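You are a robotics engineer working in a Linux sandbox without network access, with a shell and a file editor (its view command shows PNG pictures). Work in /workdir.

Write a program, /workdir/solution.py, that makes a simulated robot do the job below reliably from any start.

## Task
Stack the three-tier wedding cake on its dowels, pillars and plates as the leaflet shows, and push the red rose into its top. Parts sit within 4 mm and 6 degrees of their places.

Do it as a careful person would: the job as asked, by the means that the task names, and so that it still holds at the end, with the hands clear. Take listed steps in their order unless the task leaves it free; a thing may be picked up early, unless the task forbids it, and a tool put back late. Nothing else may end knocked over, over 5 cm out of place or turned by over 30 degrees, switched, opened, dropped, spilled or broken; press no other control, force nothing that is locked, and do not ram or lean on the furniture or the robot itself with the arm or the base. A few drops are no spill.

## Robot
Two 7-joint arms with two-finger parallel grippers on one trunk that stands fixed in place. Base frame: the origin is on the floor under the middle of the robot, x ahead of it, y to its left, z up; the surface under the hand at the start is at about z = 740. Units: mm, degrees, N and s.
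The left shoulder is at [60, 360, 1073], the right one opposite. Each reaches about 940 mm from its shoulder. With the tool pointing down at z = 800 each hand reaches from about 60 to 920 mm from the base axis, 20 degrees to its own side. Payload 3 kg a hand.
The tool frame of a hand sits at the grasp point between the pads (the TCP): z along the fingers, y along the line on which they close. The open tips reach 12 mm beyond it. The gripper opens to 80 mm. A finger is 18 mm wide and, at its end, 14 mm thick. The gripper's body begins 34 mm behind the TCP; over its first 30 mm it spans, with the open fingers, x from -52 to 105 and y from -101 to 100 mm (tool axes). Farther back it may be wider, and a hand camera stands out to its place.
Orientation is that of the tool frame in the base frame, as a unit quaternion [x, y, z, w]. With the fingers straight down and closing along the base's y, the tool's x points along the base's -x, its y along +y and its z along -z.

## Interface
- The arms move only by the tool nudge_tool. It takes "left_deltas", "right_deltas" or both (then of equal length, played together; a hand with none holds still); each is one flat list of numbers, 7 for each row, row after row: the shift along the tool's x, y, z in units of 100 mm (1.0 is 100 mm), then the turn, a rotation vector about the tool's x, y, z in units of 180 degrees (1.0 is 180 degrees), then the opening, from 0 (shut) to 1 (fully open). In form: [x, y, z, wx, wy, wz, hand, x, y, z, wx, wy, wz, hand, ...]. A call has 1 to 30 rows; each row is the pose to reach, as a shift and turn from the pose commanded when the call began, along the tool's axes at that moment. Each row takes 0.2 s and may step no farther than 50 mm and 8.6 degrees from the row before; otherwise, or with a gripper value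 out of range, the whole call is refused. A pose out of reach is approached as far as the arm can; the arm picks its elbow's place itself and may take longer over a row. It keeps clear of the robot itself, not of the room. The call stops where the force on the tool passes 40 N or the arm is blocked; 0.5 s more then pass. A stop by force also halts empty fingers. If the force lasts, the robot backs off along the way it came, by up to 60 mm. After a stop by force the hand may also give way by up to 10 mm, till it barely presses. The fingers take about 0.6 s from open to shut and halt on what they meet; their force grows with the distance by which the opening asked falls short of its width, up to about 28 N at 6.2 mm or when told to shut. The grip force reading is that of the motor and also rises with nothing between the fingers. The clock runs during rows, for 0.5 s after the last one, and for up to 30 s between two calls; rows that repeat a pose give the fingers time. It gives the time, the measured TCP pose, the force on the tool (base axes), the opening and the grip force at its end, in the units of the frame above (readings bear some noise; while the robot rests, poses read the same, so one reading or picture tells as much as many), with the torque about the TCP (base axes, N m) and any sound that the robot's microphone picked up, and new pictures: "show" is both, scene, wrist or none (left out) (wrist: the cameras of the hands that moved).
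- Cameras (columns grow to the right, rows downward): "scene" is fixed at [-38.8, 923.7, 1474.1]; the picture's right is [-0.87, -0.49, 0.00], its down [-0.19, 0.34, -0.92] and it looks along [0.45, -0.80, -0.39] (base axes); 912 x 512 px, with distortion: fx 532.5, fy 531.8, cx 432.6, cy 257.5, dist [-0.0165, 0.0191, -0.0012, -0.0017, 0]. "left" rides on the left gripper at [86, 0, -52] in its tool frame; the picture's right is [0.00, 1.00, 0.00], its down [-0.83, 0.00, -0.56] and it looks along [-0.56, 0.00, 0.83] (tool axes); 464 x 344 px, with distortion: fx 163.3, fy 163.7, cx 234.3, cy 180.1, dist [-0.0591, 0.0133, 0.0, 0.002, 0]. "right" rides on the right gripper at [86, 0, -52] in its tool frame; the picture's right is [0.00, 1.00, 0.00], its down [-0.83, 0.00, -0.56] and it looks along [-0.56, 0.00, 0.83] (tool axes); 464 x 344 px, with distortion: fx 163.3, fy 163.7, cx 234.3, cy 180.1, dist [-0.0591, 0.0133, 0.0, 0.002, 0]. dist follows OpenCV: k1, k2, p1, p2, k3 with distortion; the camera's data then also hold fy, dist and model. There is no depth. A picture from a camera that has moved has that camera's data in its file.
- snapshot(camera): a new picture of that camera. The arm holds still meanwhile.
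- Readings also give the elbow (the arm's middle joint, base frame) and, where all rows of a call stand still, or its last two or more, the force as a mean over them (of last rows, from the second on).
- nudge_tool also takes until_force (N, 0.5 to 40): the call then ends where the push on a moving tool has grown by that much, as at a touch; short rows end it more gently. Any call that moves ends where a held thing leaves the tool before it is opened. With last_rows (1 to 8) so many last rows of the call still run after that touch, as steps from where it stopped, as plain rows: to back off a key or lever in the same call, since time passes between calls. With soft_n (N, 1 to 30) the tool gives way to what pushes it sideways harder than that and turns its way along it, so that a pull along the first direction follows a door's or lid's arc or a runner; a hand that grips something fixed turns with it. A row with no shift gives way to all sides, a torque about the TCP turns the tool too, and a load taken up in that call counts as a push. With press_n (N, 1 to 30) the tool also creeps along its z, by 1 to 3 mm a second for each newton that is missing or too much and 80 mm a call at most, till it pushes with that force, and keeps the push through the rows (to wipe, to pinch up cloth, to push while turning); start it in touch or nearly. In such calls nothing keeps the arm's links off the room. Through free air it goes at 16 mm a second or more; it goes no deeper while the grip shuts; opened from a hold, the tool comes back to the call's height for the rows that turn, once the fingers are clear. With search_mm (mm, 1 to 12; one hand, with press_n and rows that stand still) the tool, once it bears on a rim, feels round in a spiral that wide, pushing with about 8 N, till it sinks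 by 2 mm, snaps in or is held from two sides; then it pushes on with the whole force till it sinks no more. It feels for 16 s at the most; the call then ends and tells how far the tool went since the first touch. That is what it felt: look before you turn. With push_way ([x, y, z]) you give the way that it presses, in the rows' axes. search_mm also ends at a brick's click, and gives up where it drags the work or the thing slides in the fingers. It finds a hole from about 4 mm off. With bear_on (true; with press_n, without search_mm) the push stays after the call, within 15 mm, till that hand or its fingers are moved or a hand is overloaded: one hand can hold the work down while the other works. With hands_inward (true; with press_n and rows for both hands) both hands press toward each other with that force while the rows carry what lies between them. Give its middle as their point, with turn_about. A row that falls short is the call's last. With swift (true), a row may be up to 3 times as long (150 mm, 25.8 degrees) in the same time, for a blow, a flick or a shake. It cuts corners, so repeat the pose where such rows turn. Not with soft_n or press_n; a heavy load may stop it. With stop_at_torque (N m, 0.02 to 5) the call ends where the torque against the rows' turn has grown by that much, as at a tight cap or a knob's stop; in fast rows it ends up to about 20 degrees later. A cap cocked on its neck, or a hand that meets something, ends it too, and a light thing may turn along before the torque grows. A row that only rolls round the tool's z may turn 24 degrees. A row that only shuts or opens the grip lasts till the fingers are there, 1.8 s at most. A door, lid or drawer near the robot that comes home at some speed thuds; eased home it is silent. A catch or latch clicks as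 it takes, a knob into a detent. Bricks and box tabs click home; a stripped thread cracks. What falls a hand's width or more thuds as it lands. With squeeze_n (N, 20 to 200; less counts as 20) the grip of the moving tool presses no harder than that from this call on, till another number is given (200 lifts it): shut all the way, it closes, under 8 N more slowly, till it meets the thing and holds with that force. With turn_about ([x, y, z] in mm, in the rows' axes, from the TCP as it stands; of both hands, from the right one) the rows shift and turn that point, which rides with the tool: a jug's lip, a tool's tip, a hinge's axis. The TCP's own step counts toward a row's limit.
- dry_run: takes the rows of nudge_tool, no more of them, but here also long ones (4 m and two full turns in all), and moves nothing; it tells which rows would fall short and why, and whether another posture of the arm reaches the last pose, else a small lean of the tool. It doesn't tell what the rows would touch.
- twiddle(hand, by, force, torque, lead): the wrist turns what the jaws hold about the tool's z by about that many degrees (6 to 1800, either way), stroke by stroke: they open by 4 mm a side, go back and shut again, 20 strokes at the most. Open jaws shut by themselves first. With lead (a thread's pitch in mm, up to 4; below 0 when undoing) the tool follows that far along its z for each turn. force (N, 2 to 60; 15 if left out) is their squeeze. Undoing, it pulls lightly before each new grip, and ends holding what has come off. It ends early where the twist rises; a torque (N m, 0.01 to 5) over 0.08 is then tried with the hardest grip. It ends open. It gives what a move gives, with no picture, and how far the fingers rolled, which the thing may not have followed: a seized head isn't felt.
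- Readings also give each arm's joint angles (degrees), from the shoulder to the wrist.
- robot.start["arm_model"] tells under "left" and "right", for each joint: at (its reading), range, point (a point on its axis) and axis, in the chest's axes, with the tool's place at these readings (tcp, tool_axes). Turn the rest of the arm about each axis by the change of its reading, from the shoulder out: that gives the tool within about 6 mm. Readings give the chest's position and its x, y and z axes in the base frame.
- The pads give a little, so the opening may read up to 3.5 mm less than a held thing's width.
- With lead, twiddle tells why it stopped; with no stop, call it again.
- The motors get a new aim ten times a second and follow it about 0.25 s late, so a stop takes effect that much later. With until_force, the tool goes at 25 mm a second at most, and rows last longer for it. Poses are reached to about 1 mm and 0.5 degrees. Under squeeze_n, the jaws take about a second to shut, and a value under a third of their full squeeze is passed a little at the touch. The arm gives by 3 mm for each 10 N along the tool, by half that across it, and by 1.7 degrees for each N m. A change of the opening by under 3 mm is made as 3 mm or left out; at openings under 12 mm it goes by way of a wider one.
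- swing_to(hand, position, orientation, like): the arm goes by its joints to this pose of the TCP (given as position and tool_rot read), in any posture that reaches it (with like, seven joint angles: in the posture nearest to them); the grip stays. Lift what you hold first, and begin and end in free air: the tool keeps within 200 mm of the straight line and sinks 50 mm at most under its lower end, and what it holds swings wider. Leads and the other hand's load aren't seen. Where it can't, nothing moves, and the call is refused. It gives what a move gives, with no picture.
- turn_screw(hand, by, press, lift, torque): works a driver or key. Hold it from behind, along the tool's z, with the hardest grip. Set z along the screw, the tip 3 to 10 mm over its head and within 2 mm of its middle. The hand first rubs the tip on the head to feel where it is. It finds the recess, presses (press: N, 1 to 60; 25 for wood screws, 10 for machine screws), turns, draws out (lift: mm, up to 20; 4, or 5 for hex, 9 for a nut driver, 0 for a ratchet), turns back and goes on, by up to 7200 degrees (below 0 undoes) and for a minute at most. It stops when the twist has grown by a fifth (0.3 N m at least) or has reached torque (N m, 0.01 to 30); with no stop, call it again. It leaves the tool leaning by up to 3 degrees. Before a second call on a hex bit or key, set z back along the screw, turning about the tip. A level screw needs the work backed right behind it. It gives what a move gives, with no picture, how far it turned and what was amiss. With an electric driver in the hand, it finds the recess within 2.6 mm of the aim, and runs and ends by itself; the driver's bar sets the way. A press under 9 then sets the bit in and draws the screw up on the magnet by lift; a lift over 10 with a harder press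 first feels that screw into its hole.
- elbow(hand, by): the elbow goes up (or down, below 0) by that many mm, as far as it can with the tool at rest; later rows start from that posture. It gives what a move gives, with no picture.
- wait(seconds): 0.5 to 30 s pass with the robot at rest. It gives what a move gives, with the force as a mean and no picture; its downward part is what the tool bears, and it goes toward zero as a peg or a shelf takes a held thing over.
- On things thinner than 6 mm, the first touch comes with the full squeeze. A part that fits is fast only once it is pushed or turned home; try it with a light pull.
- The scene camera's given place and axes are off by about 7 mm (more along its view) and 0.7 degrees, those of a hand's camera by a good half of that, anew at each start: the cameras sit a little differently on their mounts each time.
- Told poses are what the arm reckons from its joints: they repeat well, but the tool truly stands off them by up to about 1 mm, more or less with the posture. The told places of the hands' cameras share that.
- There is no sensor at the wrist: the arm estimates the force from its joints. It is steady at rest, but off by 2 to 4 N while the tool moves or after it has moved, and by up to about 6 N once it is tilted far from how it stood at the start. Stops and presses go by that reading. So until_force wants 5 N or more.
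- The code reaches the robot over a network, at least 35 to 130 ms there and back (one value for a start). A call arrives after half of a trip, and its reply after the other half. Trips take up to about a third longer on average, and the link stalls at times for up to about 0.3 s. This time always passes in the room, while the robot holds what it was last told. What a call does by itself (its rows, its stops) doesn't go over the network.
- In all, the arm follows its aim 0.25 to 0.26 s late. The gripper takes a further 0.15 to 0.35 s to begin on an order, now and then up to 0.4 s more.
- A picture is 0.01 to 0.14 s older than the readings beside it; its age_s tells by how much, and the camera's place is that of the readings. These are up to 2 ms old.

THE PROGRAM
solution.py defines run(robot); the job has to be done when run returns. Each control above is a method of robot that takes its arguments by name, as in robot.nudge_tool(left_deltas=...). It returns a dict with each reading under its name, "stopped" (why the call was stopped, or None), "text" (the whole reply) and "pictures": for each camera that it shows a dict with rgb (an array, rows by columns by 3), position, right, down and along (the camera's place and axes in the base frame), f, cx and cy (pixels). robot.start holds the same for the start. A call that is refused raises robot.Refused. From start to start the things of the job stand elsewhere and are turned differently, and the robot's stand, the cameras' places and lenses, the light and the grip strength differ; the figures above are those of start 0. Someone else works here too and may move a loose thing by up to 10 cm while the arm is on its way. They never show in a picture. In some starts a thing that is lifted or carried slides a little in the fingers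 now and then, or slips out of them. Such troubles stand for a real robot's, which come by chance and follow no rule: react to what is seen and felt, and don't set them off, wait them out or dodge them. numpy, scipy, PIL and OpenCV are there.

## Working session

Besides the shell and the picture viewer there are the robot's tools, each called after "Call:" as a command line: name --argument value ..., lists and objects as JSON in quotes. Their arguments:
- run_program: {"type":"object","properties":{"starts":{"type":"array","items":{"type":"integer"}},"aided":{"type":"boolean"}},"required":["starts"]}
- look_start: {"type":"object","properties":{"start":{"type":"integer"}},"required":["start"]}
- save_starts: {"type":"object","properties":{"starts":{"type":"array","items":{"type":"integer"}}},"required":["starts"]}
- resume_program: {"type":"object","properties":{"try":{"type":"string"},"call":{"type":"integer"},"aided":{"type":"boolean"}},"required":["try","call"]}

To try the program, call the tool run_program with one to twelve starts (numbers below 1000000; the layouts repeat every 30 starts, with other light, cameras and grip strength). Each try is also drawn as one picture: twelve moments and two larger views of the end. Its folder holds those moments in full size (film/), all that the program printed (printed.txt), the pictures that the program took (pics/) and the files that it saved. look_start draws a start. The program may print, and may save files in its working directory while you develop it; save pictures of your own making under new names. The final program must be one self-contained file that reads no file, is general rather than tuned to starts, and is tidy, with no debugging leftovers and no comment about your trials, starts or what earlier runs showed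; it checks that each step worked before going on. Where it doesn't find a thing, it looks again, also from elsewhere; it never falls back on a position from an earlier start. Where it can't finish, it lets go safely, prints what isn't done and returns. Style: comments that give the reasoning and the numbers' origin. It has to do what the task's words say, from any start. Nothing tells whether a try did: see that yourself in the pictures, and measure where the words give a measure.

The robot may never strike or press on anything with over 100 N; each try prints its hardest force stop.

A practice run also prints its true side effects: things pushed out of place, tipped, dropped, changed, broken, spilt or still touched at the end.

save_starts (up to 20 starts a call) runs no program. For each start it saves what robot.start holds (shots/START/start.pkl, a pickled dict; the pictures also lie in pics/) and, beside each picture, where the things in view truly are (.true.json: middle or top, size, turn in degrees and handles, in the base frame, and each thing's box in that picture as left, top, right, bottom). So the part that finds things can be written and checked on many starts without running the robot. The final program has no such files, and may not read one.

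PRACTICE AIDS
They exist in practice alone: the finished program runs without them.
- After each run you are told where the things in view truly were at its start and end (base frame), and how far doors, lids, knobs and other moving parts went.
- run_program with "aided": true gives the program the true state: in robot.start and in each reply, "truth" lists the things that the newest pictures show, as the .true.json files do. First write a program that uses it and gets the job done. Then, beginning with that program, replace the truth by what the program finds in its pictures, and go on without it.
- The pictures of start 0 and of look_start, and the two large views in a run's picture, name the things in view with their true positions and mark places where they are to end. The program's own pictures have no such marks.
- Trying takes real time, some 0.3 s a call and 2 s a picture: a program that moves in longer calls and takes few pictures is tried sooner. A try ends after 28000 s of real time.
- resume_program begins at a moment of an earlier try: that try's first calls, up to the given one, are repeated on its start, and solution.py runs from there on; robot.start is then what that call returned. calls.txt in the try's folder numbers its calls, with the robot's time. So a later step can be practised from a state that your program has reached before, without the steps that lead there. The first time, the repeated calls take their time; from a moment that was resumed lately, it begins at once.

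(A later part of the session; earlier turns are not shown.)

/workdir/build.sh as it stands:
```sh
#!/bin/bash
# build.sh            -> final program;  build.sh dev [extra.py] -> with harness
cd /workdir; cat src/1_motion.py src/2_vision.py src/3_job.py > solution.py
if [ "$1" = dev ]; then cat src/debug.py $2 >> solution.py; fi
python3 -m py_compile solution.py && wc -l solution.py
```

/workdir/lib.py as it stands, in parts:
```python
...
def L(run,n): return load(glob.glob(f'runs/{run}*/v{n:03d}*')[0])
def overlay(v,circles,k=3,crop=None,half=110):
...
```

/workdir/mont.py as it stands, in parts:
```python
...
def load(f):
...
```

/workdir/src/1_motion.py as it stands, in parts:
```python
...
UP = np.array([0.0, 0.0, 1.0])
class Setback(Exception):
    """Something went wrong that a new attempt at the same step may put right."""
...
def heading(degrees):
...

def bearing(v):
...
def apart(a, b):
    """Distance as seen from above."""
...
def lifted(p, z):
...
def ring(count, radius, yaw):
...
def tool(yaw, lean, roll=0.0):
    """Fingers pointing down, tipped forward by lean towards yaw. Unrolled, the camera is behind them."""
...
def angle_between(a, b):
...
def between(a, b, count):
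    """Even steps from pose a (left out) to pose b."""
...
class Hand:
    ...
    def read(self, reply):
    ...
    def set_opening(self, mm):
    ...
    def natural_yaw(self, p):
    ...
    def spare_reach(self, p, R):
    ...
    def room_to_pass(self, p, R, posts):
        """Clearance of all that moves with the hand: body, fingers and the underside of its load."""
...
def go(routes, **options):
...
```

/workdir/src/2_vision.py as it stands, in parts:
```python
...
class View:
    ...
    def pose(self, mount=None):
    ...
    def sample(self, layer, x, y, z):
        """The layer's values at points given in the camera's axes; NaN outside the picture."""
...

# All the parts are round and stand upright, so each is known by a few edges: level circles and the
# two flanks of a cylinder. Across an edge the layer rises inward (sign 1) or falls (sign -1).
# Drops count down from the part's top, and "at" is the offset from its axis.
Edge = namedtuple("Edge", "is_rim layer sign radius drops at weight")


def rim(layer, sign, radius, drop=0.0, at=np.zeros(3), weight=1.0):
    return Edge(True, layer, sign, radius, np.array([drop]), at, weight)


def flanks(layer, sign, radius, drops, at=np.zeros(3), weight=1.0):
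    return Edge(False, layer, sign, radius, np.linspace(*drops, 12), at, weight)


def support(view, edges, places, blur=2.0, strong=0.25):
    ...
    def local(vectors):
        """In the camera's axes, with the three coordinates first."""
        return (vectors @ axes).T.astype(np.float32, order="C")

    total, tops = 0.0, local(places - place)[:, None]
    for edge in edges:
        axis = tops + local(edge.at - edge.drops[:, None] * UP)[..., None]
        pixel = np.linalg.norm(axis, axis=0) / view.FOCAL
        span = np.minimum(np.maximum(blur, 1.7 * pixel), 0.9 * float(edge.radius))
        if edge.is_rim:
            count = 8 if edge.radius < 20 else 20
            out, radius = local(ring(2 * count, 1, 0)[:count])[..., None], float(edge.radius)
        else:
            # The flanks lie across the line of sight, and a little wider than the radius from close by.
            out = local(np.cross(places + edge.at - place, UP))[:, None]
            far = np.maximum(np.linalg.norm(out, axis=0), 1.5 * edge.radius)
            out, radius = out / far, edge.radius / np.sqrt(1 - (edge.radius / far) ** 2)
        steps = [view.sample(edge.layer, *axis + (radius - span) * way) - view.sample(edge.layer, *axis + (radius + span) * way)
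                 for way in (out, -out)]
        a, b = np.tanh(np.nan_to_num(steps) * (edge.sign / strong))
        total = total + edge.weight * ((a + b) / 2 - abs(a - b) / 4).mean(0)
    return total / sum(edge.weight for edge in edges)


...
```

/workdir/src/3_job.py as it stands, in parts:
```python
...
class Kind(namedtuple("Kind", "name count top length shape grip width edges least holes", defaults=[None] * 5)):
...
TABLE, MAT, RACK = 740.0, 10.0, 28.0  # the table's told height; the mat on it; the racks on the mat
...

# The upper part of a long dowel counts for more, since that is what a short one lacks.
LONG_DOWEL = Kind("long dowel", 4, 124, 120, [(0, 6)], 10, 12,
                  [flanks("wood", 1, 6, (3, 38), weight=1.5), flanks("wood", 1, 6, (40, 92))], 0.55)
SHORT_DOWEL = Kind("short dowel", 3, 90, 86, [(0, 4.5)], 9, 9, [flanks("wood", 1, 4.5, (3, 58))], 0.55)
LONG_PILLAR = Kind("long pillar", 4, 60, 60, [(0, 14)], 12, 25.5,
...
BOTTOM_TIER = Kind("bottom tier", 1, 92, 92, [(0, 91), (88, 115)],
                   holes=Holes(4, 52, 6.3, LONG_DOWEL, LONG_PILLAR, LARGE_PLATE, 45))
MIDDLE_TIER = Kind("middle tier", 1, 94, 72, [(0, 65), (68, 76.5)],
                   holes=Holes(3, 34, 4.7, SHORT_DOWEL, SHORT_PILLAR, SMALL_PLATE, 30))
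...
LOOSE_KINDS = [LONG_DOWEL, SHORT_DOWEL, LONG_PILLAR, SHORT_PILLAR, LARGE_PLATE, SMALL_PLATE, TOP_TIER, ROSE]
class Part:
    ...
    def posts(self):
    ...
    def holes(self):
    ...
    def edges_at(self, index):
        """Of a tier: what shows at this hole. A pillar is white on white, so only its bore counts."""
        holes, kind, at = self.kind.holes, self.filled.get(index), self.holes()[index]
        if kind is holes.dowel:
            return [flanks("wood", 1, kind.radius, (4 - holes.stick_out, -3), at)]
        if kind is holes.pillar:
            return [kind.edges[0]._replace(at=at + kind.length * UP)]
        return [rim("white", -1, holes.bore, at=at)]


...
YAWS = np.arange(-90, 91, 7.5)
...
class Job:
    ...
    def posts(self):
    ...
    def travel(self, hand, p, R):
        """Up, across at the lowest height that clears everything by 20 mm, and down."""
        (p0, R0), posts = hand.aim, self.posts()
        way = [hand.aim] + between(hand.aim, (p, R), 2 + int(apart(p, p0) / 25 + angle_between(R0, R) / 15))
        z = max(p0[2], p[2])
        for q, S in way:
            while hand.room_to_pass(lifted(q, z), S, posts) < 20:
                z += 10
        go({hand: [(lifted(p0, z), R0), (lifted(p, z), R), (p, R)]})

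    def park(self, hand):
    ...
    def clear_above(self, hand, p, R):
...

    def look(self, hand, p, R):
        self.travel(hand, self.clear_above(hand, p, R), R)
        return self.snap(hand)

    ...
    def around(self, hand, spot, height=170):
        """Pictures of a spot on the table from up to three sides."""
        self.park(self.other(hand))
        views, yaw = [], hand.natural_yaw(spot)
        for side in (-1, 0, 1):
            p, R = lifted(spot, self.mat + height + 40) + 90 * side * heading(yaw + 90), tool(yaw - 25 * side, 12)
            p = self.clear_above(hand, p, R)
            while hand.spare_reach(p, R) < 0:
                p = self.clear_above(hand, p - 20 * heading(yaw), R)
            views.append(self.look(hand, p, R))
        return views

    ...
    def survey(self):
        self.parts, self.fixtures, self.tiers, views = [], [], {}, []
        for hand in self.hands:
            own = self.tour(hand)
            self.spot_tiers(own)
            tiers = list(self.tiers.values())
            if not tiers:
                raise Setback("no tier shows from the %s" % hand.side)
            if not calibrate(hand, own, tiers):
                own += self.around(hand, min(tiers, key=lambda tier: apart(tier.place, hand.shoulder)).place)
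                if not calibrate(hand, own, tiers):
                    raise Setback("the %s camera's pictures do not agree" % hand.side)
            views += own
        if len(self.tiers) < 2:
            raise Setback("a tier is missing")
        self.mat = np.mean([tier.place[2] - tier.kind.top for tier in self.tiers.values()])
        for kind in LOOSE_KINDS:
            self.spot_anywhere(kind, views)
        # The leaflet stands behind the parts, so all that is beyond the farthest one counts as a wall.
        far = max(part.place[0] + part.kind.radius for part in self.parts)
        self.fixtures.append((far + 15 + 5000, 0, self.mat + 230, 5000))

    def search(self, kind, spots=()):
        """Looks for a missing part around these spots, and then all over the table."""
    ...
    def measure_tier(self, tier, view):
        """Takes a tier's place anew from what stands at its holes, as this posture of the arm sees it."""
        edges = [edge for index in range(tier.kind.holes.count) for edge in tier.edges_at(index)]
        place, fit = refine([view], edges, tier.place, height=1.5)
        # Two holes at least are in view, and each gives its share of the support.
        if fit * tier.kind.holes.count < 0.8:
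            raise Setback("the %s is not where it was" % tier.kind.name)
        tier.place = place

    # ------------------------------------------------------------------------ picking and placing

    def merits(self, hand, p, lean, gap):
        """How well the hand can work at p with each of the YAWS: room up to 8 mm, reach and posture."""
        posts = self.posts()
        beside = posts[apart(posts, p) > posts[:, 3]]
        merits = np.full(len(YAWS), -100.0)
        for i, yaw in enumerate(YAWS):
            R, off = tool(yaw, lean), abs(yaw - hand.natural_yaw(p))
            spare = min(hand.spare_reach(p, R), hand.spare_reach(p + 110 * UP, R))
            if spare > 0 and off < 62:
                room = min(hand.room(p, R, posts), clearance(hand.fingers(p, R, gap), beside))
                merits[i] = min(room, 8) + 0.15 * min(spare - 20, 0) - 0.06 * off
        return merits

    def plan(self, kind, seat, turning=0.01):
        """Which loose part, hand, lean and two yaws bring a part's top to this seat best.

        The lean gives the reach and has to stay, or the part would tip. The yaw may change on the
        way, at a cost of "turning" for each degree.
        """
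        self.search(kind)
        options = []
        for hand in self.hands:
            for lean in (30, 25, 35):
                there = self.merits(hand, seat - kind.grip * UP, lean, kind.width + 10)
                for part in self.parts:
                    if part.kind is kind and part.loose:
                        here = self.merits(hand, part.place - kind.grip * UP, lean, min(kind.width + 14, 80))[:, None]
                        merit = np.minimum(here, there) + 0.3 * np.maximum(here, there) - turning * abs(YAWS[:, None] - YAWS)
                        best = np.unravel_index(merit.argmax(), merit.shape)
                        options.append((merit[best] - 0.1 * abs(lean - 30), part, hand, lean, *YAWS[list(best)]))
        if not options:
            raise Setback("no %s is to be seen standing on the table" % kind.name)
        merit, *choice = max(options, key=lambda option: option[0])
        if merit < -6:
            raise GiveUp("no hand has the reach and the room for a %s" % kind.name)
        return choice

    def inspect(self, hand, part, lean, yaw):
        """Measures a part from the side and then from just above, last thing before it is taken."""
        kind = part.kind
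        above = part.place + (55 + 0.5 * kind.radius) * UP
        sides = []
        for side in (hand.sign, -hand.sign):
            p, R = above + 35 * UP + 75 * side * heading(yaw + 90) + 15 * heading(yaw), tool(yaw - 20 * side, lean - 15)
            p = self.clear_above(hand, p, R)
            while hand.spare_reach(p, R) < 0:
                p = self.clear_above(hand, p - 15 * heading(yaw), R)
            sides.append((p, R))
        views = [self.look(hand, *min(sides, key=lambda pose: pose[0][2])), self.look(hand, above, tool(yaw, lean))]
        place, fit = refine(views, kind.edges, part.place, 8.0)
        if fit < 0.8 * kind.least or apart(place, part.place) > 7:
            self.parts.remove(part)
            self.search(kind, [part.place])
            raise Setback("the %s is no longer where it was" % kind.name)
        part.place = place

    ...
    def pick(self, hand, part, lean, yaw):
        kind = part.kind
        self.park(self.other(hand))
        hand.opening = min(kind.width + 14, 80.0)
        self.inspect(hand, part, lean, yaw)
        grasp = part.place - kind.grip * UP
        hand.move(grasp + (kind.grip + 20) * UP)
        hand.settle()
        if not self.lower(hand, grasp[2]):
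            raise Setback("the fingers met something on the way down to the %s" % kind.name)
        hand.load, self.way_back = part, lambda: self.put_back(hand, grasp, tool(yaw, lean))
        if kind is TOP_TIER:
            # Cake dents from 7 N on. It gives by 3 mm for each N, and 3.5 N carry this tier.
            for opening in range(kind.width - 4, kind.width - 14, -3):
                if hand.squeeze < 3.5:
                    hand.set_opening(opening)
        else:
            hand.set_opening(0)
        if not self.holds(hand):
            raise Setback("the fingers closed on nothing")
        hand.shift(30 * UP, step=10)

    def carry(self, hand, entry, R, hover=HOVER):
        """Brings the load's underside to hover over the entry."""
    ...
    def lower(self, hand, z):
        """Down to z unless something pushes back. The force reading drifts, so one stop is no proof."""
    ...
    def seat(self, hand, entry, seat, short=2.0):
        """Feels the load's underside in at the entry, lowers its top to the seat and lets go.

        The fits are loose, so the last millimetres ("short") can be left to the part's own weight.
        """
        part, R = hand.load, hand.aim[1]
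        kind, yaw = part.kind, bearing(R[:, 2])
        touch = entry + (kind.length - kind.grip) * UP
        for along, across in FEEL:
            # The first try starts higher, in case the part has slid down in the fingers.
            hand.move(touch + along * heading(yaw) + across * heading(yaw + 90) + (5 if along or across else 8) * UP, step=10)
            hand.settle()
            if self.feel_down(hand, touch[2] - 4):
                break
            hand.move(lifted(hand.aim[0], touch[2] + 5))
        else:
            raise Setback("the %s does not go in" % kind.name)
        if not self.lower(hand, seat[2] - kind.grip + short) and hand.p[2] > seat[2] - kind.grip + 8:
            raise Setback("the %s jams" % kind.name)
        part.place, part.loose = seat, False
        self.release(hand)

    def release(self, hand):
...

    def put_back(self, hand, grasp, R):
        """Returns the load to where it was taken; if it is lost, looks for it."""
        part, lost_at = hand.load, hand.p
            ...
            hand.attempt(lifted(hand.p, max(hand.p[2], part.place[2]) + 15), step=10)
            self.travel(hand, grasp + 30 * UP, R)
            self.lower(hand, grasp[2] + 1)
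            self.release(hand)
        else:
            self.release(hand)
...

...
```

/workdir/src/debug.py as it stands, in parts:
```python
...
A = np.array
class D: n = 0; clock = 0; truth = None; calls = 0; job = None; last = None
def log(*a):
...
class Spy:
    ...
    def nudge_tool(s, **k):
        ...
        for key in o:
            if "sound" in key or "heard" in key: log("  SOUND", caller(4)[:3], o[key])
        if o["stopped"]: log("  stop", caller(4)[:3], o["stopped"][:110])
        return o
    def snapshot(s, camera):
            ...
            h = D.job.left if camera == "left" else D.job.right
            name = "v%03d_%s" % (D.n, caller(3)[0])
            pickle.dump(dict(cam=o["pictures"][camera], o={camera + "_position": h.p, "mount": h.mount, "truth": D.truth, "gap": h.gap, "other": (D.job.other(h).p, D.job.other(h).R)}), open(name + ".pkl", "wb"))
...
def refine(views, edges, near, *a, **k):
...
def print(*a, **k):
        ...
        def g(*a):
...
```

```bash
cd /workdir && cat > sim.py <<'E'
# offline planning with a saved state
exec(open('lib.py').read())
class FR:
    start=pickle.load(open('shots/0/start.pkl','rb'))
def mk(f):
    st=pickle.load(open(f,'rb')); job=Job(FR)
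    K = {k.name: k for k in LOOSE_KINDS + [BOTTOM_TIER, MIDDLE_TIER]}
    job.mat, job.fixtures = st["mat"], st["fixtures"]
    for n, place, yaw, loose, filled in st["parts"]:
        p = Part(K[n], place, yaw); p.loose = loose; p.filled = {i: K[k] for i, k in filled.items()}; job.parts.append(p)
        if K[n].holes: job.tiers[n] = p
    return job
E
cat > /tmp/t.py <<'E'
exec(open('sim.py').read())
job=mk('runs/031_start9/state_survey_of_the_table.pkl')
for part in job.parts:
    k=part.kind
    if k.holes: continue
    s=k.name+str(part.place[:2])
    for h in job.hands:
        p=part.place-k.grip*UP
        m=job.merits(h,p,30,min(k.width+14,80)); i=m.argmax()
        s+=" | %s m %.1f yaw %.0f nat %.0f spare %.0f"%(h.side,m[i],YAWS[i],h.natural_yaw(p),h.spare_reach(p,tool(YAWS[i],30)))
    print(s)
t=job.tiers['bottom tier']
for at in t.holes():
    s=str((t.place+at)[:2])
    for h in job.hands:
        p=t.place+at+35*UP
        m=job.merits(h,p,30,22); i=m.argmax()
        s+=" | %s m %.1f yaw %.0f nat %.0f spare %.0f"%(h.side,m[i],YAWS[i],h.natural_yaw(p),h.spare_reach(p+110*UP,tool(YAWS[i],30)))
    print(s)
E
python3 /tmp/t.py
```

```text
long dowel[ 630. -258.] | left m 7.9 yaw -45 nat -47 spare 47 | right m 7.3 yaw 22 nat 10 spare 304
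long dowel[ 630. -162.] | left m 7.8 yaw -45 nat -42 spare 114 | right m 6.4 yaw 45 nat 19 spare 274
long dowel[ 630. -210.] | left m 8.0 yaw -45 nat -45 spare 81 | right m 6.2 yaw 45 nat 15 spare 285
long dowel[ 630. -114.] | left m 7.9 yaw -38 nat -40 spare 145 | right m 6.7 yaw 45 nat 23 spare 259
short dowel[ 780. -114.] | left m 7.8 yaw -30 nat -33 spare 21 | right m 7.8 yaw 22 nat 19 spare 121
short dowel[ 828. -114.] | left m -100.0 yaw -90 nat -32 spare -59 | right m 7.8 yaw 15 nat 18 spare 76
short dowel[ 876. -114.] | left m -100.0 yaw -90 nat -30 spare -102 | right m 5.5 yaw 22 nat 17 spare 31
long pillar[ 696. -300.] | left m -100.0 yaw -90 nat -46 spare -60 | right m 0.0 yaw 0 nat 5 spare 232
long pillar[ 696. -114.] | left m -3.0 yaw -22 nat -37 spare 81 | right m -1.0 yaw 22 nat 21 spare 190
long pillar[ 696. -177.] | left m -1.8 yaw 0 nat -40 spare 27 | right m -0.4 yaw 0 nat 16 spare 207
long pillar[ 696. -240.] | left m -5.7 yaw -30 nat -43 spare 1 | right m 1.0 yaw 0 nat 11 spare 223
short pillar[630. 111.] | left m 7.9 yaw -22 nat -24 spare 243 | right m 7.3 yaw 38 nat 40 spare 131
short pillar[630.  51.] | left m 6.9 yaw -38 nat -28 spare 218 | right m 7.3 yaw 38 nat 36 spare 166
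short pillar[630.  -9.] | left m 7.2 yaw -38 nat -33 spare 189 | right m 5.2 yaw 45 nat 32 spare 197
large plate[ 828. -255.] | left m -100.0 yaw -90 nat -39 spare -137 | right m 5.8 yaw 45 nat 8 spare 82
small plate[858. 375.] | left m 1.1 yaw -22 nat 1 spare 68 | right m -100.0 yaw -90 nat 43 spare -367
top tier[864. 240.] | left m 3.8 yaw 22 nat -8 spare 52 | right m -100.0 yaw -90 nat 37 spare -276
rose[ 630. -315.] | left m -100.0 yaw -90 nat -50 spare -23 | right m 5.6 yaw 45 nat 5 spare 281
[757.86  86.93] | left m 7.9 yaw -22 nat -21 spare 140 | right m 7.8 yaw 30 nat 33 spare 61
[757.77  13.39] | left m 7.8 yaw -30 nat -26 spare 110 | right m 7.9 yaw 30 nat 28 spare 98
[831.31  13.3 ] | left m 7.9 yaw -22 nat -24 spare 44 | right m 7.8 yaw 22 nat 26 spare 33
[831.4   86.84] | left m 7.8 yaw -22 nat -19 spare 71 | right m -100.0 yaw -90 nat 30 spare -159
```

```bash
cd /workdir && cat > /tmp/t.py <<'E'
exec(open('lib.py').read())
ims=[]
for run,ns,p in (('031_start11',(13,14),[630,-211,874]),('031_start11',(37,38),[630,-163,874]),('031_start12',(49,50),[630,-259,874])):
    vs=[L(run,n) for n in ns]
    print([ (v.pose()[0], bearing(p-v.pose()[0])) for v in vs])
    for v in vs:
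        ims.append(overlay(v,[(p,6),(A(p)-92*UP,6)],k=2,half=140,crop=A(p)-45*UP))
        print(refine([v],LONG_DOWEL.edges,p,6))
    print('both',refine(vs,LONG_DOWEL.edges,p,6))
cv2.imwrite('v/a.png',np.vstack([np.hstack(ims[0::2]),np.hstack(ims[1::2])]))
E
python3 /tmp/t.py
```

```text
[(array([654.69, -85.15, 990.64]), np.float64(-101.0992274633363)), (array([ 562.72, -142.32,  930.48]), np.float64(-45.58956328516147))]
(array([ 633.65, -203.55,  874.  ]), np.float32(0.72375774))
(array([ 631.3, -212.8,  874. ]), np.float32(0.9803402))
both (array([ 631.85, -213.35,  874.  ]), np.float32(0.97865266))
[(array([ 605.69, -294.83,  988.74]), np.float64(79.55269243574031)), (array([ 541.34, -206.52,  928.99]), np.float64(26.148360914043085))]
(array([ 630.5, -162.5,  874. ]), np.float32(0.94962424))
(array([ 626.  , -165.85,  874.  ]), np.float32(0.9730611))
both (array([ 630.2 , -163.65,  874.  ]), np.float32(0.9111454))
[(array([ 633.16, -112.56,  991.22]), np.float64(-91.2368237263888)), (array([ 561.55, -191.94,  930.8 ]), np.float64(-44.411959026198744))]
(array([ 626.5 , -252.35,  874.  ]), np.float32(0.13519815))
(array([ 630.3, -260.8,  874. ]), np.float32(0.9491385))
both (array([ 626.35, -256.85,  874.  ]), np.float32(0.9586533))
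```

View /workdir/v/a.png

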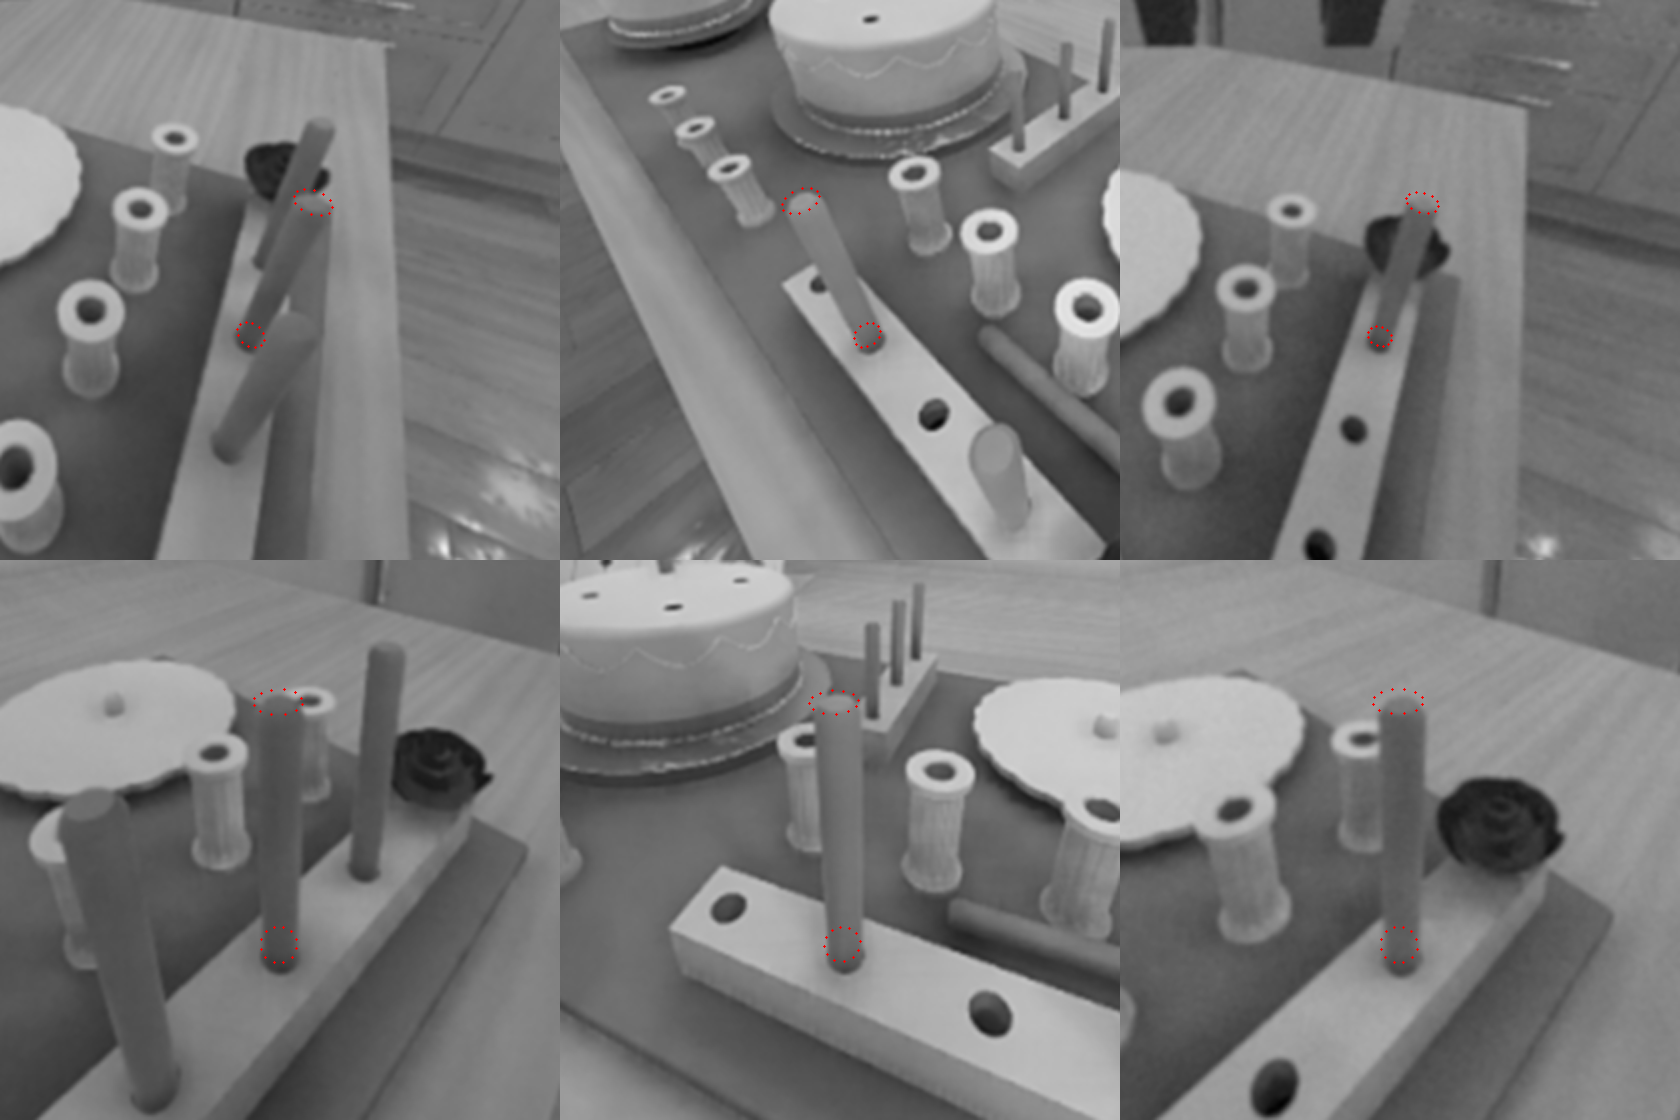

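```bash
cd /workdir && python3 - <<'E'
s=open('src/2_vision.py').read()
s=s.replace('''# All the parts are round and stand upright, so each is known by a few edges: level circles and the
# two flanks of a cylinder. Across an edge the layer rises inward (sign 1) or falls (sign -1).
# Drops count down from the part's top, and "at" is the offset from its axis.
Edge = namedtuple("Edge", "is_rim layer sign radius drops at weight")


def rim(layer, sign, radius, drop=0.0, at=np.zeros(3), weight=1.0):
    return Edge(True, layer, sign, radius, np.array([drop]), at, weight)


def flanks(layer, sign, radius, drops, at=np.zeros(3), weight=1.0):
    return Edge(False, layer, sign, radius, np.linspace(*drops, 12), at, weight)
''','''# All the parts are round and stand upright, so each is known by a few edges: level circles, the two
# flanks of a cylinder and the near side of its foot. Across an edge the layer rises inward (sign 1)
# or falls (sign -1). Drops count down from the part's top, and "at" is the offset from its axis.
Edge = namedtuple("Edge", "shape layer sign radius drops at weight")


def rim(layer, sign, radius, drop=0.0, at=np.zeros(3), weight=1.0):
    return Edge("rim", layer, sign, radius, np.array([drop]), at, weight)


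def flanks(layer, sign, radius, drops, at=np.zeros(3), weight=1.0):
    return Edge("flanks", layer, sign, radius, np.linspace(*drops, 12), at, weight)


def foot(layer, sign, radius, drop, at=np.zeros(3), weight=1.0):
    return Edge("foot", layer, sign, radius, np.array([drop]), at, weight)
''')
s=s.replace('''        if edge.is_rim:
            count = 8 if edge.radius < 20 else 20
            out, radius = local(ring(2 * count, 1, 0)[:count])[..., None], float(edge.radius)
        else:
            # The flanks lie across the line of sight, and a little wider than the radius from close by.
            out = local(np.cross(places + edge.at - place, UP))[:, None]
            far = np.maximum(np.linalg.norm(out, axis=0), 1.5 * edge.radius)
            out, radius = out / far, edge.radius / np.sqrt(1 - (edge.radius / far) ** 2)
        steps = [view.sample(edge.layer, *axis + (radius - span) * way) - view.sample(edge.layer, *axis + (radius + span) * way)
                 for way in (out, -out)]
''','''        radius, ahead = float(edge.radius), 0
        if edge.shape == "rim":
            count = 8 if radius < 20 else 20
            out = local(ring(2 * count, 1, 0)[:count])[..., None]
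        else:
            sight = (places + edge.at - place) * [1, 1, 0]
            far = np.maximum(np.linalg.norm(sight, axis=1), 1.5 * radius).astype(np.float32)
            out = local(np.cross(sight, UP))[:, None] / far
            if edge.shape == "flanks":
                # The flanks lie across the line of sight, and a little wider than the radius from close by.
                radius = radius / np.sqrt(1 - (radius / far) ** 2)
            else:
                angles = np.radians(np.float32([[8], [24], [40], [56]]))
                out, ahead = out * np.sin(angles), -local(sight)[:, None] / far * np.cos(angles)
        steps = [view.sample(edge.layer, *axis + (radius - span) * way) - view.sample(edge.layer, *axis + (radius + span) * way)
                 for way in (ahead + out, ahead - out)]
''')
open('src/2_vision.py','w').write(s)
E
cat > /tmp/t.py <<'E'
exec(open('lib.py').read())
import re
cases=[]
for lg in sorted(glob.glob('runs/0*/log.txt')):
    for l in open(lg):
        m=re.search(r'v(\d+) inspect \[(.*?)\].*fit (\S+) T\[long cake dowel \[(.*?)\] y-90 t0',l)
        if m and float(m[3])>.5:
            run=lg.split('/')[1];n=int(m[1]);p=A(m[2].split(),float);t=A(m[4].split(),float)
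            cases.append((run,n,[L(run,n-1),L(run,n)],lifted(t,p[2]+.7)))
print(len(cases))
for r,w,lay in ((0,0,'wood'),(6,1,'wood'),(6.5,1,'wood'),(7,1,'wood'),(7.5,1,'wood'),(6.5,1,'warm'),(7,1,'white')):
    E=LONG_DOWEL.edges+([foot(lay,-1 if lay=='white' else 1,r,96,weight=w)] if w else [])
    for sel in (slice(1,2),slice(0,2)):
        e=[]
        for run,n,vs,t in cases:
            p,f=refine(vs[sel],E,t+[1,-1,0],6);d=heading(bearing(t-vs[1].pose()[0]));e.append([(p-t)@d,f])
        e=A(e);print(r,w,lay,sel.start,e[:,0].round(1),'mean %.1f sd %.2f fit %.2f'%(e[:,0].mean(),e[:,0].std(),e[:,1].min()))
E
python3 /tmp/t.py
```

```text
13
0 0 wood 1 [ 1.6  1.7 -3.4 -0.   2.3 -4.7 -1.4  0.9 -0.5  1.5 -1.8  1.2 -3.5] mean -0.5 sd 2.20 fit 0.95
0 0 wood 0 [ 0.4  2.9  0.1  0.6  3.   0.   0.4  3.2 -0.5 -4.1 -0.   2.3  0.3] mean 0.7 sd 1.86 fit 0.91
6 1 wood 1 [-0.3 -0.3 -1.7 -0.8 -1.1 -1.5 -1.6 -1.4 -1.9 -1.6 -1.1 -1.1 -1.7] mean -1.2 sd 0.49 fit 0.92
6 1 wood 0 [ 0.3  0.6 -0.8  0.  -0.4 -0.6 -0.3  0.1 -1.1 -1.8 -0.3  0.1 -0.5] mean -0.4 sd 0.60 fit 0.92
6.5 1 wood 1 [ 0.2  0.4 -0.8 -0.3 -0.3 -0.6 -1.3 -1.  -1.4 -1.1 -0.4 -0.7 -0.8] mean -0.6 sd 0.50 fit 0.92
6.5 1 wood 0 [ 0.4  2.  -0.5  0.3 -0.2 -0.4 -0.1  0.2 -0.9 -1.3 -0.2  1.  -0.1] mean 0.0 sd 0.80 fit 0.93
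7 1 wood 1 [ 0.7  0.9 -0.1  0.2  0.1 -0.  -0.7 -0.4 -1.  -0.4 -0.  -0.  -0.3] mean -0.1 sd 0.48 fit 0.93
7 1 wood 0 [ 0.6  2.3  0.1  0.5  0.5  0.   0.2  0.3 -0.5 -0.6  0.   1.4  0.1] mean 0.4 sd 0.75 fit 0.93
7.5 1 wood 1 [ 1.4  1.3  0.3  0.7  0.9  0.3  0.1  0.3 -0.5  0.1  0.6  0.6  0.1] mean 0.5 sd 0.49 fit 0.93
7.5 1 wood 0 [ 0.8  2.5  0.3  0.7  1.2  0.2  0.3  0.7 -0.4  0.3  0.2  1.6  0.3] mean 0.7 sd 0.71 fit 0.93
6.5 1 warm 1 [ 1.   0.9 -0.8  0.4 -0.1 -0.1 -0.9 -0.6 -0.9 -0.6  0.1  0.1 -0.6] mean -0.2 sd 0.61 fit 0.91
6.5 1 warm 0 [ 0.6  2.9 -0.3  0.5  0.6 -0.   0.2  3.1 -0.7 -0.6  0.   1.9  0.1] mean 0.6 sd 1.19 fit 0.86
7 1 white 1 [ 0.4  0.7 -0.3 -0.  -0.1 -0.1 -1.1 -0.7 -1.  -0.7 -0.5 -0.2 -0.4] mean -0.3 sd 0.49 fit 0.93
7 1 white 0 [ 0.4  1.8 -0.1  0.4  0.3 -0.   0.   0.1 -0.7 -0.8 -0.1  0.7 -0.1] mean 0.1 sd 0.62 fit 0.93
```

```bash
cd /workdir && python3 - <<'E'
s=open('src/3_job.py').read()
def rep(a,b):
    global s
    assert s.count(a)==1,(s.count(a),a)
    s=s.replace(a,b)
rep('''# The upper part of a long dowel counts for more, since that is what a short one lacks.
LONG_DOWEL = Kind("long dowel", 4, 124, 120, [(0, 6)], 10, 12,
                  [flanks("wood", 1, 6, (3, 38), weight=1.5), flanks("wood", 1, 6, (40, 92))], 0.55)
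SHORT_DOWEL = Kind("short dowel", 3, 90, 86, [(0, 4.5)], 9, 9, [flanks("wood", 1, 4.5, (3, 58))], 0.55)''',
'''# The upper part of a long dowel counts for more, since that is what a short one lacks. The dark gap
# around a dowel's foot looks like wood, which makes the foot 1 mm wider.
LONG_DOWEL = Kind("long dowel", 4, 124, 120, [(0, 6)], 10, 12,
                  [flanks("wood", 1, 6, (3, 38), weight=1.5), flanks("wood", 1, 6, (40, 92)), foot("wood", 1, 7, 96)], 0.55)
SHORT_DOWEL = Kind("short dowel", 3, 90, 86, [(0, 4.5)], 9, 9,
                   [flanks("wood", 1, 4.5, (3, 58), weight=2), foot("wood", 1, 5.5, 62)], 0.55)''')
rep('''            return [flanks("wood", 1, kind.radius, (4 - holes.stick_out, -3), at)]''',
'''            return [flanks("wood", 1, kind.radius, (4 - holes.stick_out, -3), at, 0.6), foot("wood", 1, holes.bore + 0.5, 0, at, 0.4)]''')
rep('''        """Up, across at the lowest height that clears everything by 20 mm, and down."""
        (p0, R0), posts = hand.aim, self.posts()
        way = [hand.aim] + between(hand.aim, (p, R), 2 + int(apart(p, p0) / 25 + angle_between(R0, R) / 15))
        z = max(p0[2], p[2])
        for q, S in way:
            while hand.room_to_pass(lifted(q, z), S, posts) < 20:
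                z += 10
        go({hand: [(lifted(p0, z), R0), (lifted(p, z), R), (p, R)]})
''','''        """Up, across and down, no higher than it takes to clear everything by 20 mm."""
        (p0, R0), posts = hand.aim, self.posts()
        count = 2 + int(apart(p, p0) / 25 + angle_between(R0, R) / 15)
        for z in np.arange(min(p0[2], p[2]), self.mat + 600, 10):
            up, over = (lifted(p0, max(p0[2], z)), R0), (lifted(p, max(p[2], z)), R)
            if all(hand.room_to_pass(*pose, posts) >= 20 for pose in [up] + between(up, over, count)[::-1]):
                break
        go({hand: [up, over, (p, R)]})
''')
rep('''        self.mat = np.mean([tier.place[2] - tier.kind.top for tier in self.tiers.values()])
''','''        for tier in self.tiers.values():
            # A hole's dark begins this far down its chamfer.
            tier.place = tier.place + 0.7 * UP
        self.mat = np.mean([tier.place[2] - tier.kind.top for tier in self.tiers.values()])
''')
rep('''        tier.place = place

    # ------------------------------------------------------------------------ picking''','''        tier.place = lifted(place, tier.place[2])

    # ------------------------------------------------------------------------ picking''')
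rep('''        place, fit = refine([view], edges, tier.place, height=1.5)''','''        place, fit = refine([view], edges, tier.place - UP, height=1.5)''')
rep('''merits[i] = min(room, 8) + 0.15 * min(spare - 20, 0) - 0.06 * off''','''merits[i] = min(room, 8) + 0.15 * min(spare - 20, 0) + 0.015 * min(spare - 150, 0) - 0.06 * off''')
rep('''        self.search(kind)
        options = []''','''        if not any(part.kind is kind and part.loose for part in self.parts):
            self.search(kind)
        options = []''')
rep('''        """Measures a part from the side and then from just above, last thing before it is taken."""
        kind = part.kind
        above = part.place + (55 + 0.5 * kind.radius) * UP
        sides = []
        for side in (hand.sign, -hand.sign):
            p, R = above + 35 * UP + 75 * side * heading(yaw + 90) + 15 * heading(yaw), tool(yaw - 20 * side, lean - 15)
            p = self.clear_above(hand, p, R)
            while hand.spare_reach(p, R) < 0:
                p = self.clear_above(hand, p - 15 * heading(yaw), R)
            sides.append((p, R))
        views = [self.look(hand, *min(sides, key=lambda pose: pose[0][2])), self.look(hand, above, tool(yaw, lean))]
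''','''        """Measures a part from just above, last thing before it is taken.

        A dowel's foot gives its distance; for the other parts a view from the side has to.
        """
        kind, views = part.kind, []
        above = part.place + (55 + 0.5 * kind.radius) * UP
        if kind.edges[-1].shape != "foot":
            sides = [self.within_reach(hand, above + 35 * UP + 75 * side * heading(yaw + 90) + 15 * heading(yaw),
                                       tool(yaw - 20 * side, lean - 15)) for side in (hand.sign, -hand.sign)]
            views.append(self.look(hand, *min(sides, key=lambda pose: pose[0][2])))
        views.append(self.look(hand, above, tool(yaw, lean)))
''')
rep('''    def look(self, hand, p, R):''','''    def within_reach(self, hand, p, R):
        """This pose, raised clear of everything and drawn in towards the shoulder if need be."""
        while hand.spare_reach(self.clear_above(hand, p, R), R) < 5:
            p = p - 15 * heading(hand.natural_yaw(p))
        return self.clear_above(hand, p, R), R

    def look(self, hand, p, R):''')
rep('''            p = self.clear_above(hand, p, R)
            while hand.spare_reach(p, R) < 0:
                p = self.clear_above(hand, p - 20 * heading(yaw), R)
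            views.append(self.look(hand, p, R))''','''            views.append(self.look(hand, *self.within_reach(hand, p, R)))''')
rep('''        if not self.lower(hand, seat[2] - kind.grip + short) and hand.p[2] > seat[2] - kind.grip + 8:
            raise Setback("the %s jams" % kind.name)
        part.place, part.loose = seat, False
        self.release(hand)
''','''        if not self.lower(hand, seat[2] - kind.grip + short):
            # Held a little askew, a part binds. Between slack fingers it rights itself and slides home.
            hand.set_opening(hand.gap + 5)
        part.place, part.loose = seat, False
        self.release(hand)
''')
rep('''lambda: self.put_back(hand, grasp, tool(yaw, lean))''','''lambda: self.put_back(hand, tool(yaw, lean))''')
rep('''    def put_back(self, hand, grasp, R):''','''    def put_back(self, hand, R):''')
rep('''            self.travel(hand, grasp + 30 * UP, R)
            self.lower(hand, grasp[2] + 1)
            self.release(hand)
''','''            entry = lifted(part.place, self.mat + (RACK if part.kind.top > part.kind.length else 6))
            self.carry(hand, entry, R)
            self.seat(hand, entry, part.place, short=1.0)
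            part.loose = True
''')
open('src/3_job.py','w').write(s)
E
./build.sh dev; python3 t_survey.py
```

```text
1125 solution.py
True [ 1.9   3.64 -3.87 -0.18  0.58  0.42] [(array([794.55,  49.72, 841.73]), np.float64(134.9)), (array([699.45, 319.49, 844.4 ]), np.float64(120.0))]
True [ 1.56  2.08 -0.56  0.02  0.19  0.53] [(array([795.6 ,  48.7 , 841.71]), np.float64(134.9)), (array([701.28, 318.66, 843.37]), np.float64(119.7))]
[('bottom ', 795, 48), ('middle ', 701, 318), ('long do', 630, -162), ('long do', 630, -210), ('long do', 633, -261), ('long do', 633, -114), ('short d', 780, -114), ('short d', 831, -117), ('short d', 879, -117), ('long pi', 696, -114), ('long pi', 696, -240), ('long pi', 696, -300), ('long pi', 696, -177), ('short p', 630, 48), ('short p', 630, -12), ('short p', 630, 108), ('large p', 828, -255), ('small p', 861, 375), ('top tie', 864, 240), ('rose', 630, -315)] 5.847066640853882
True [-1.41 -0.36 -3.07 -0.22  0.12  0.5 ] [(array([794.93,  49.93, 841.1 ]), np.float64(134.9)), (array([700.07, 319.93, 843.69]), np.float64(120.0))]
True [ 5.69 -0.86 -2.05 -0.22 -0.13 -0.07] [(array([794.71,  49.01, 841.29]), np.float64(134.8)), (array([700.07, 319.93, 843.69]), np.float64(120.0))]
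[('bottom ', 794, 49), ('middle ', 700, 319), ('long do', 630, -261), ('long do', 630, -162), ('long do', 630, -210), ('long do', 633, -114), ('short d', 780, -117), ('short d', 828, -114), ('short d', 879, -114), ('long pi', 696, -114), ('long pi', 696, -240), ('long pi', 696, -177), ('long pi', 696, -300), ('short p', 630, 48), ('short p', 630, -9), ('short p', 630, 111), ('large p', 828, -252), ('small p', 861, 375), ('top tie', 864, 240), ('rose', 630, -315)] 5.532925844192505
True [ 2.01  0.77 -1.01 -0.24 -0.11 -0.06] [(array([794.75,  48.39, 841.24]), np.float64(134.9)), (array([699.92, 318.25, 843.25]), np.float64(119.9))]
True [ 0.94  4.5   2.16 -0.04 -0.23  0.2 ] [(array([795.  ,  49.01, 841.65]), np.float64(134.9)), (array([700.52, 319.54, 843.2 ]), np.float64(119.8))]
[('bottom ', 795, 49), ('middle ', 700, 319), ('long do', 630, -210), ('long do', 630, -162), ('long do', 630, -114), ('long do', 633, -261), ('short d', 780, -117), ('short d', 828, -114), ('short d', 879, -117), ('long pi', 696, -117), ('long pi', 696, -177), ('long pi', 696, -300), ('long pi', 696, -240), ('short p', 630, -12), ('short p', 630, 108), ('short p', 630, 48), ('large p', 828, -255), ('small p', 858, 372), ('top tie', 864, 237), ('rose', 630, -315)] 5.857041358947754
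True [-1.34 -2.79 -1.49 -0.47  0.84 -0.12] [(array([795.34,  49.35, 841.76]), np.float64(135.0)), (array([700.11, 319.22, 844.39]), np.float64(120.1))]
True [ 1.56  1.24  4.37 -0.13  0.32 -0.14] [(array([794.69,  49.22, 841.41]), np.float64(134.9)), (array([699.74, 318.03, 843.82]), np.float64(119.8))]
[('bottom ', 794, 49), ('middle ', 699, 318), ('long do', 630, -210), ('long do', 630, -162), ('long do', 633, -114), ('long do', 633, -261), ('short d', 780, -114), ('short d', 828, -114), ('short d', 882, -117), ('long pi', 696, -117), ('long pi', 696, -177), ('long pi', 696, -240), ('long pi', 696, -300), ('short p', 630, 108), ('short p', 630, -12), ('short p', 630, 48), ('large p', 828, -255), ('small p', 861, 375), ('top tie', 864, 240), ('rose', 630, -315)] 5.334315299987793
```

```bash
cd /workdir && python3 - <<'E'
s=open('src/debug.py').read()
s=s.replace('''            name = "v%03d_%s"''','''            for g in D.job.hands:
                if g.load and D.truth:
                    top = g.p + g.load.kind.grip * UP
                    ts = [t for t in D.truth if apart(A(t["centre"]), top) < 15 and abs(t["foot_top_z"][1] - top[2]) < 25]
                    if ts: log("    held", ts[0]["name"], "off", A([*ts[0]["centre"][:2], ts[0]["foot_top_z"][1]]) - top, "tilt", ts[0]["tilt"])
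            name = "v%03d_%s"''')
s=s.replace('''o["stopped"][:110])''','''o["stopped"][:90], o["left_contact_force"], o["right_contact_force"])''')
open('src/debug.py','w').write(s)
E
./build.sh dev
```

```text
1130 solution.py
```

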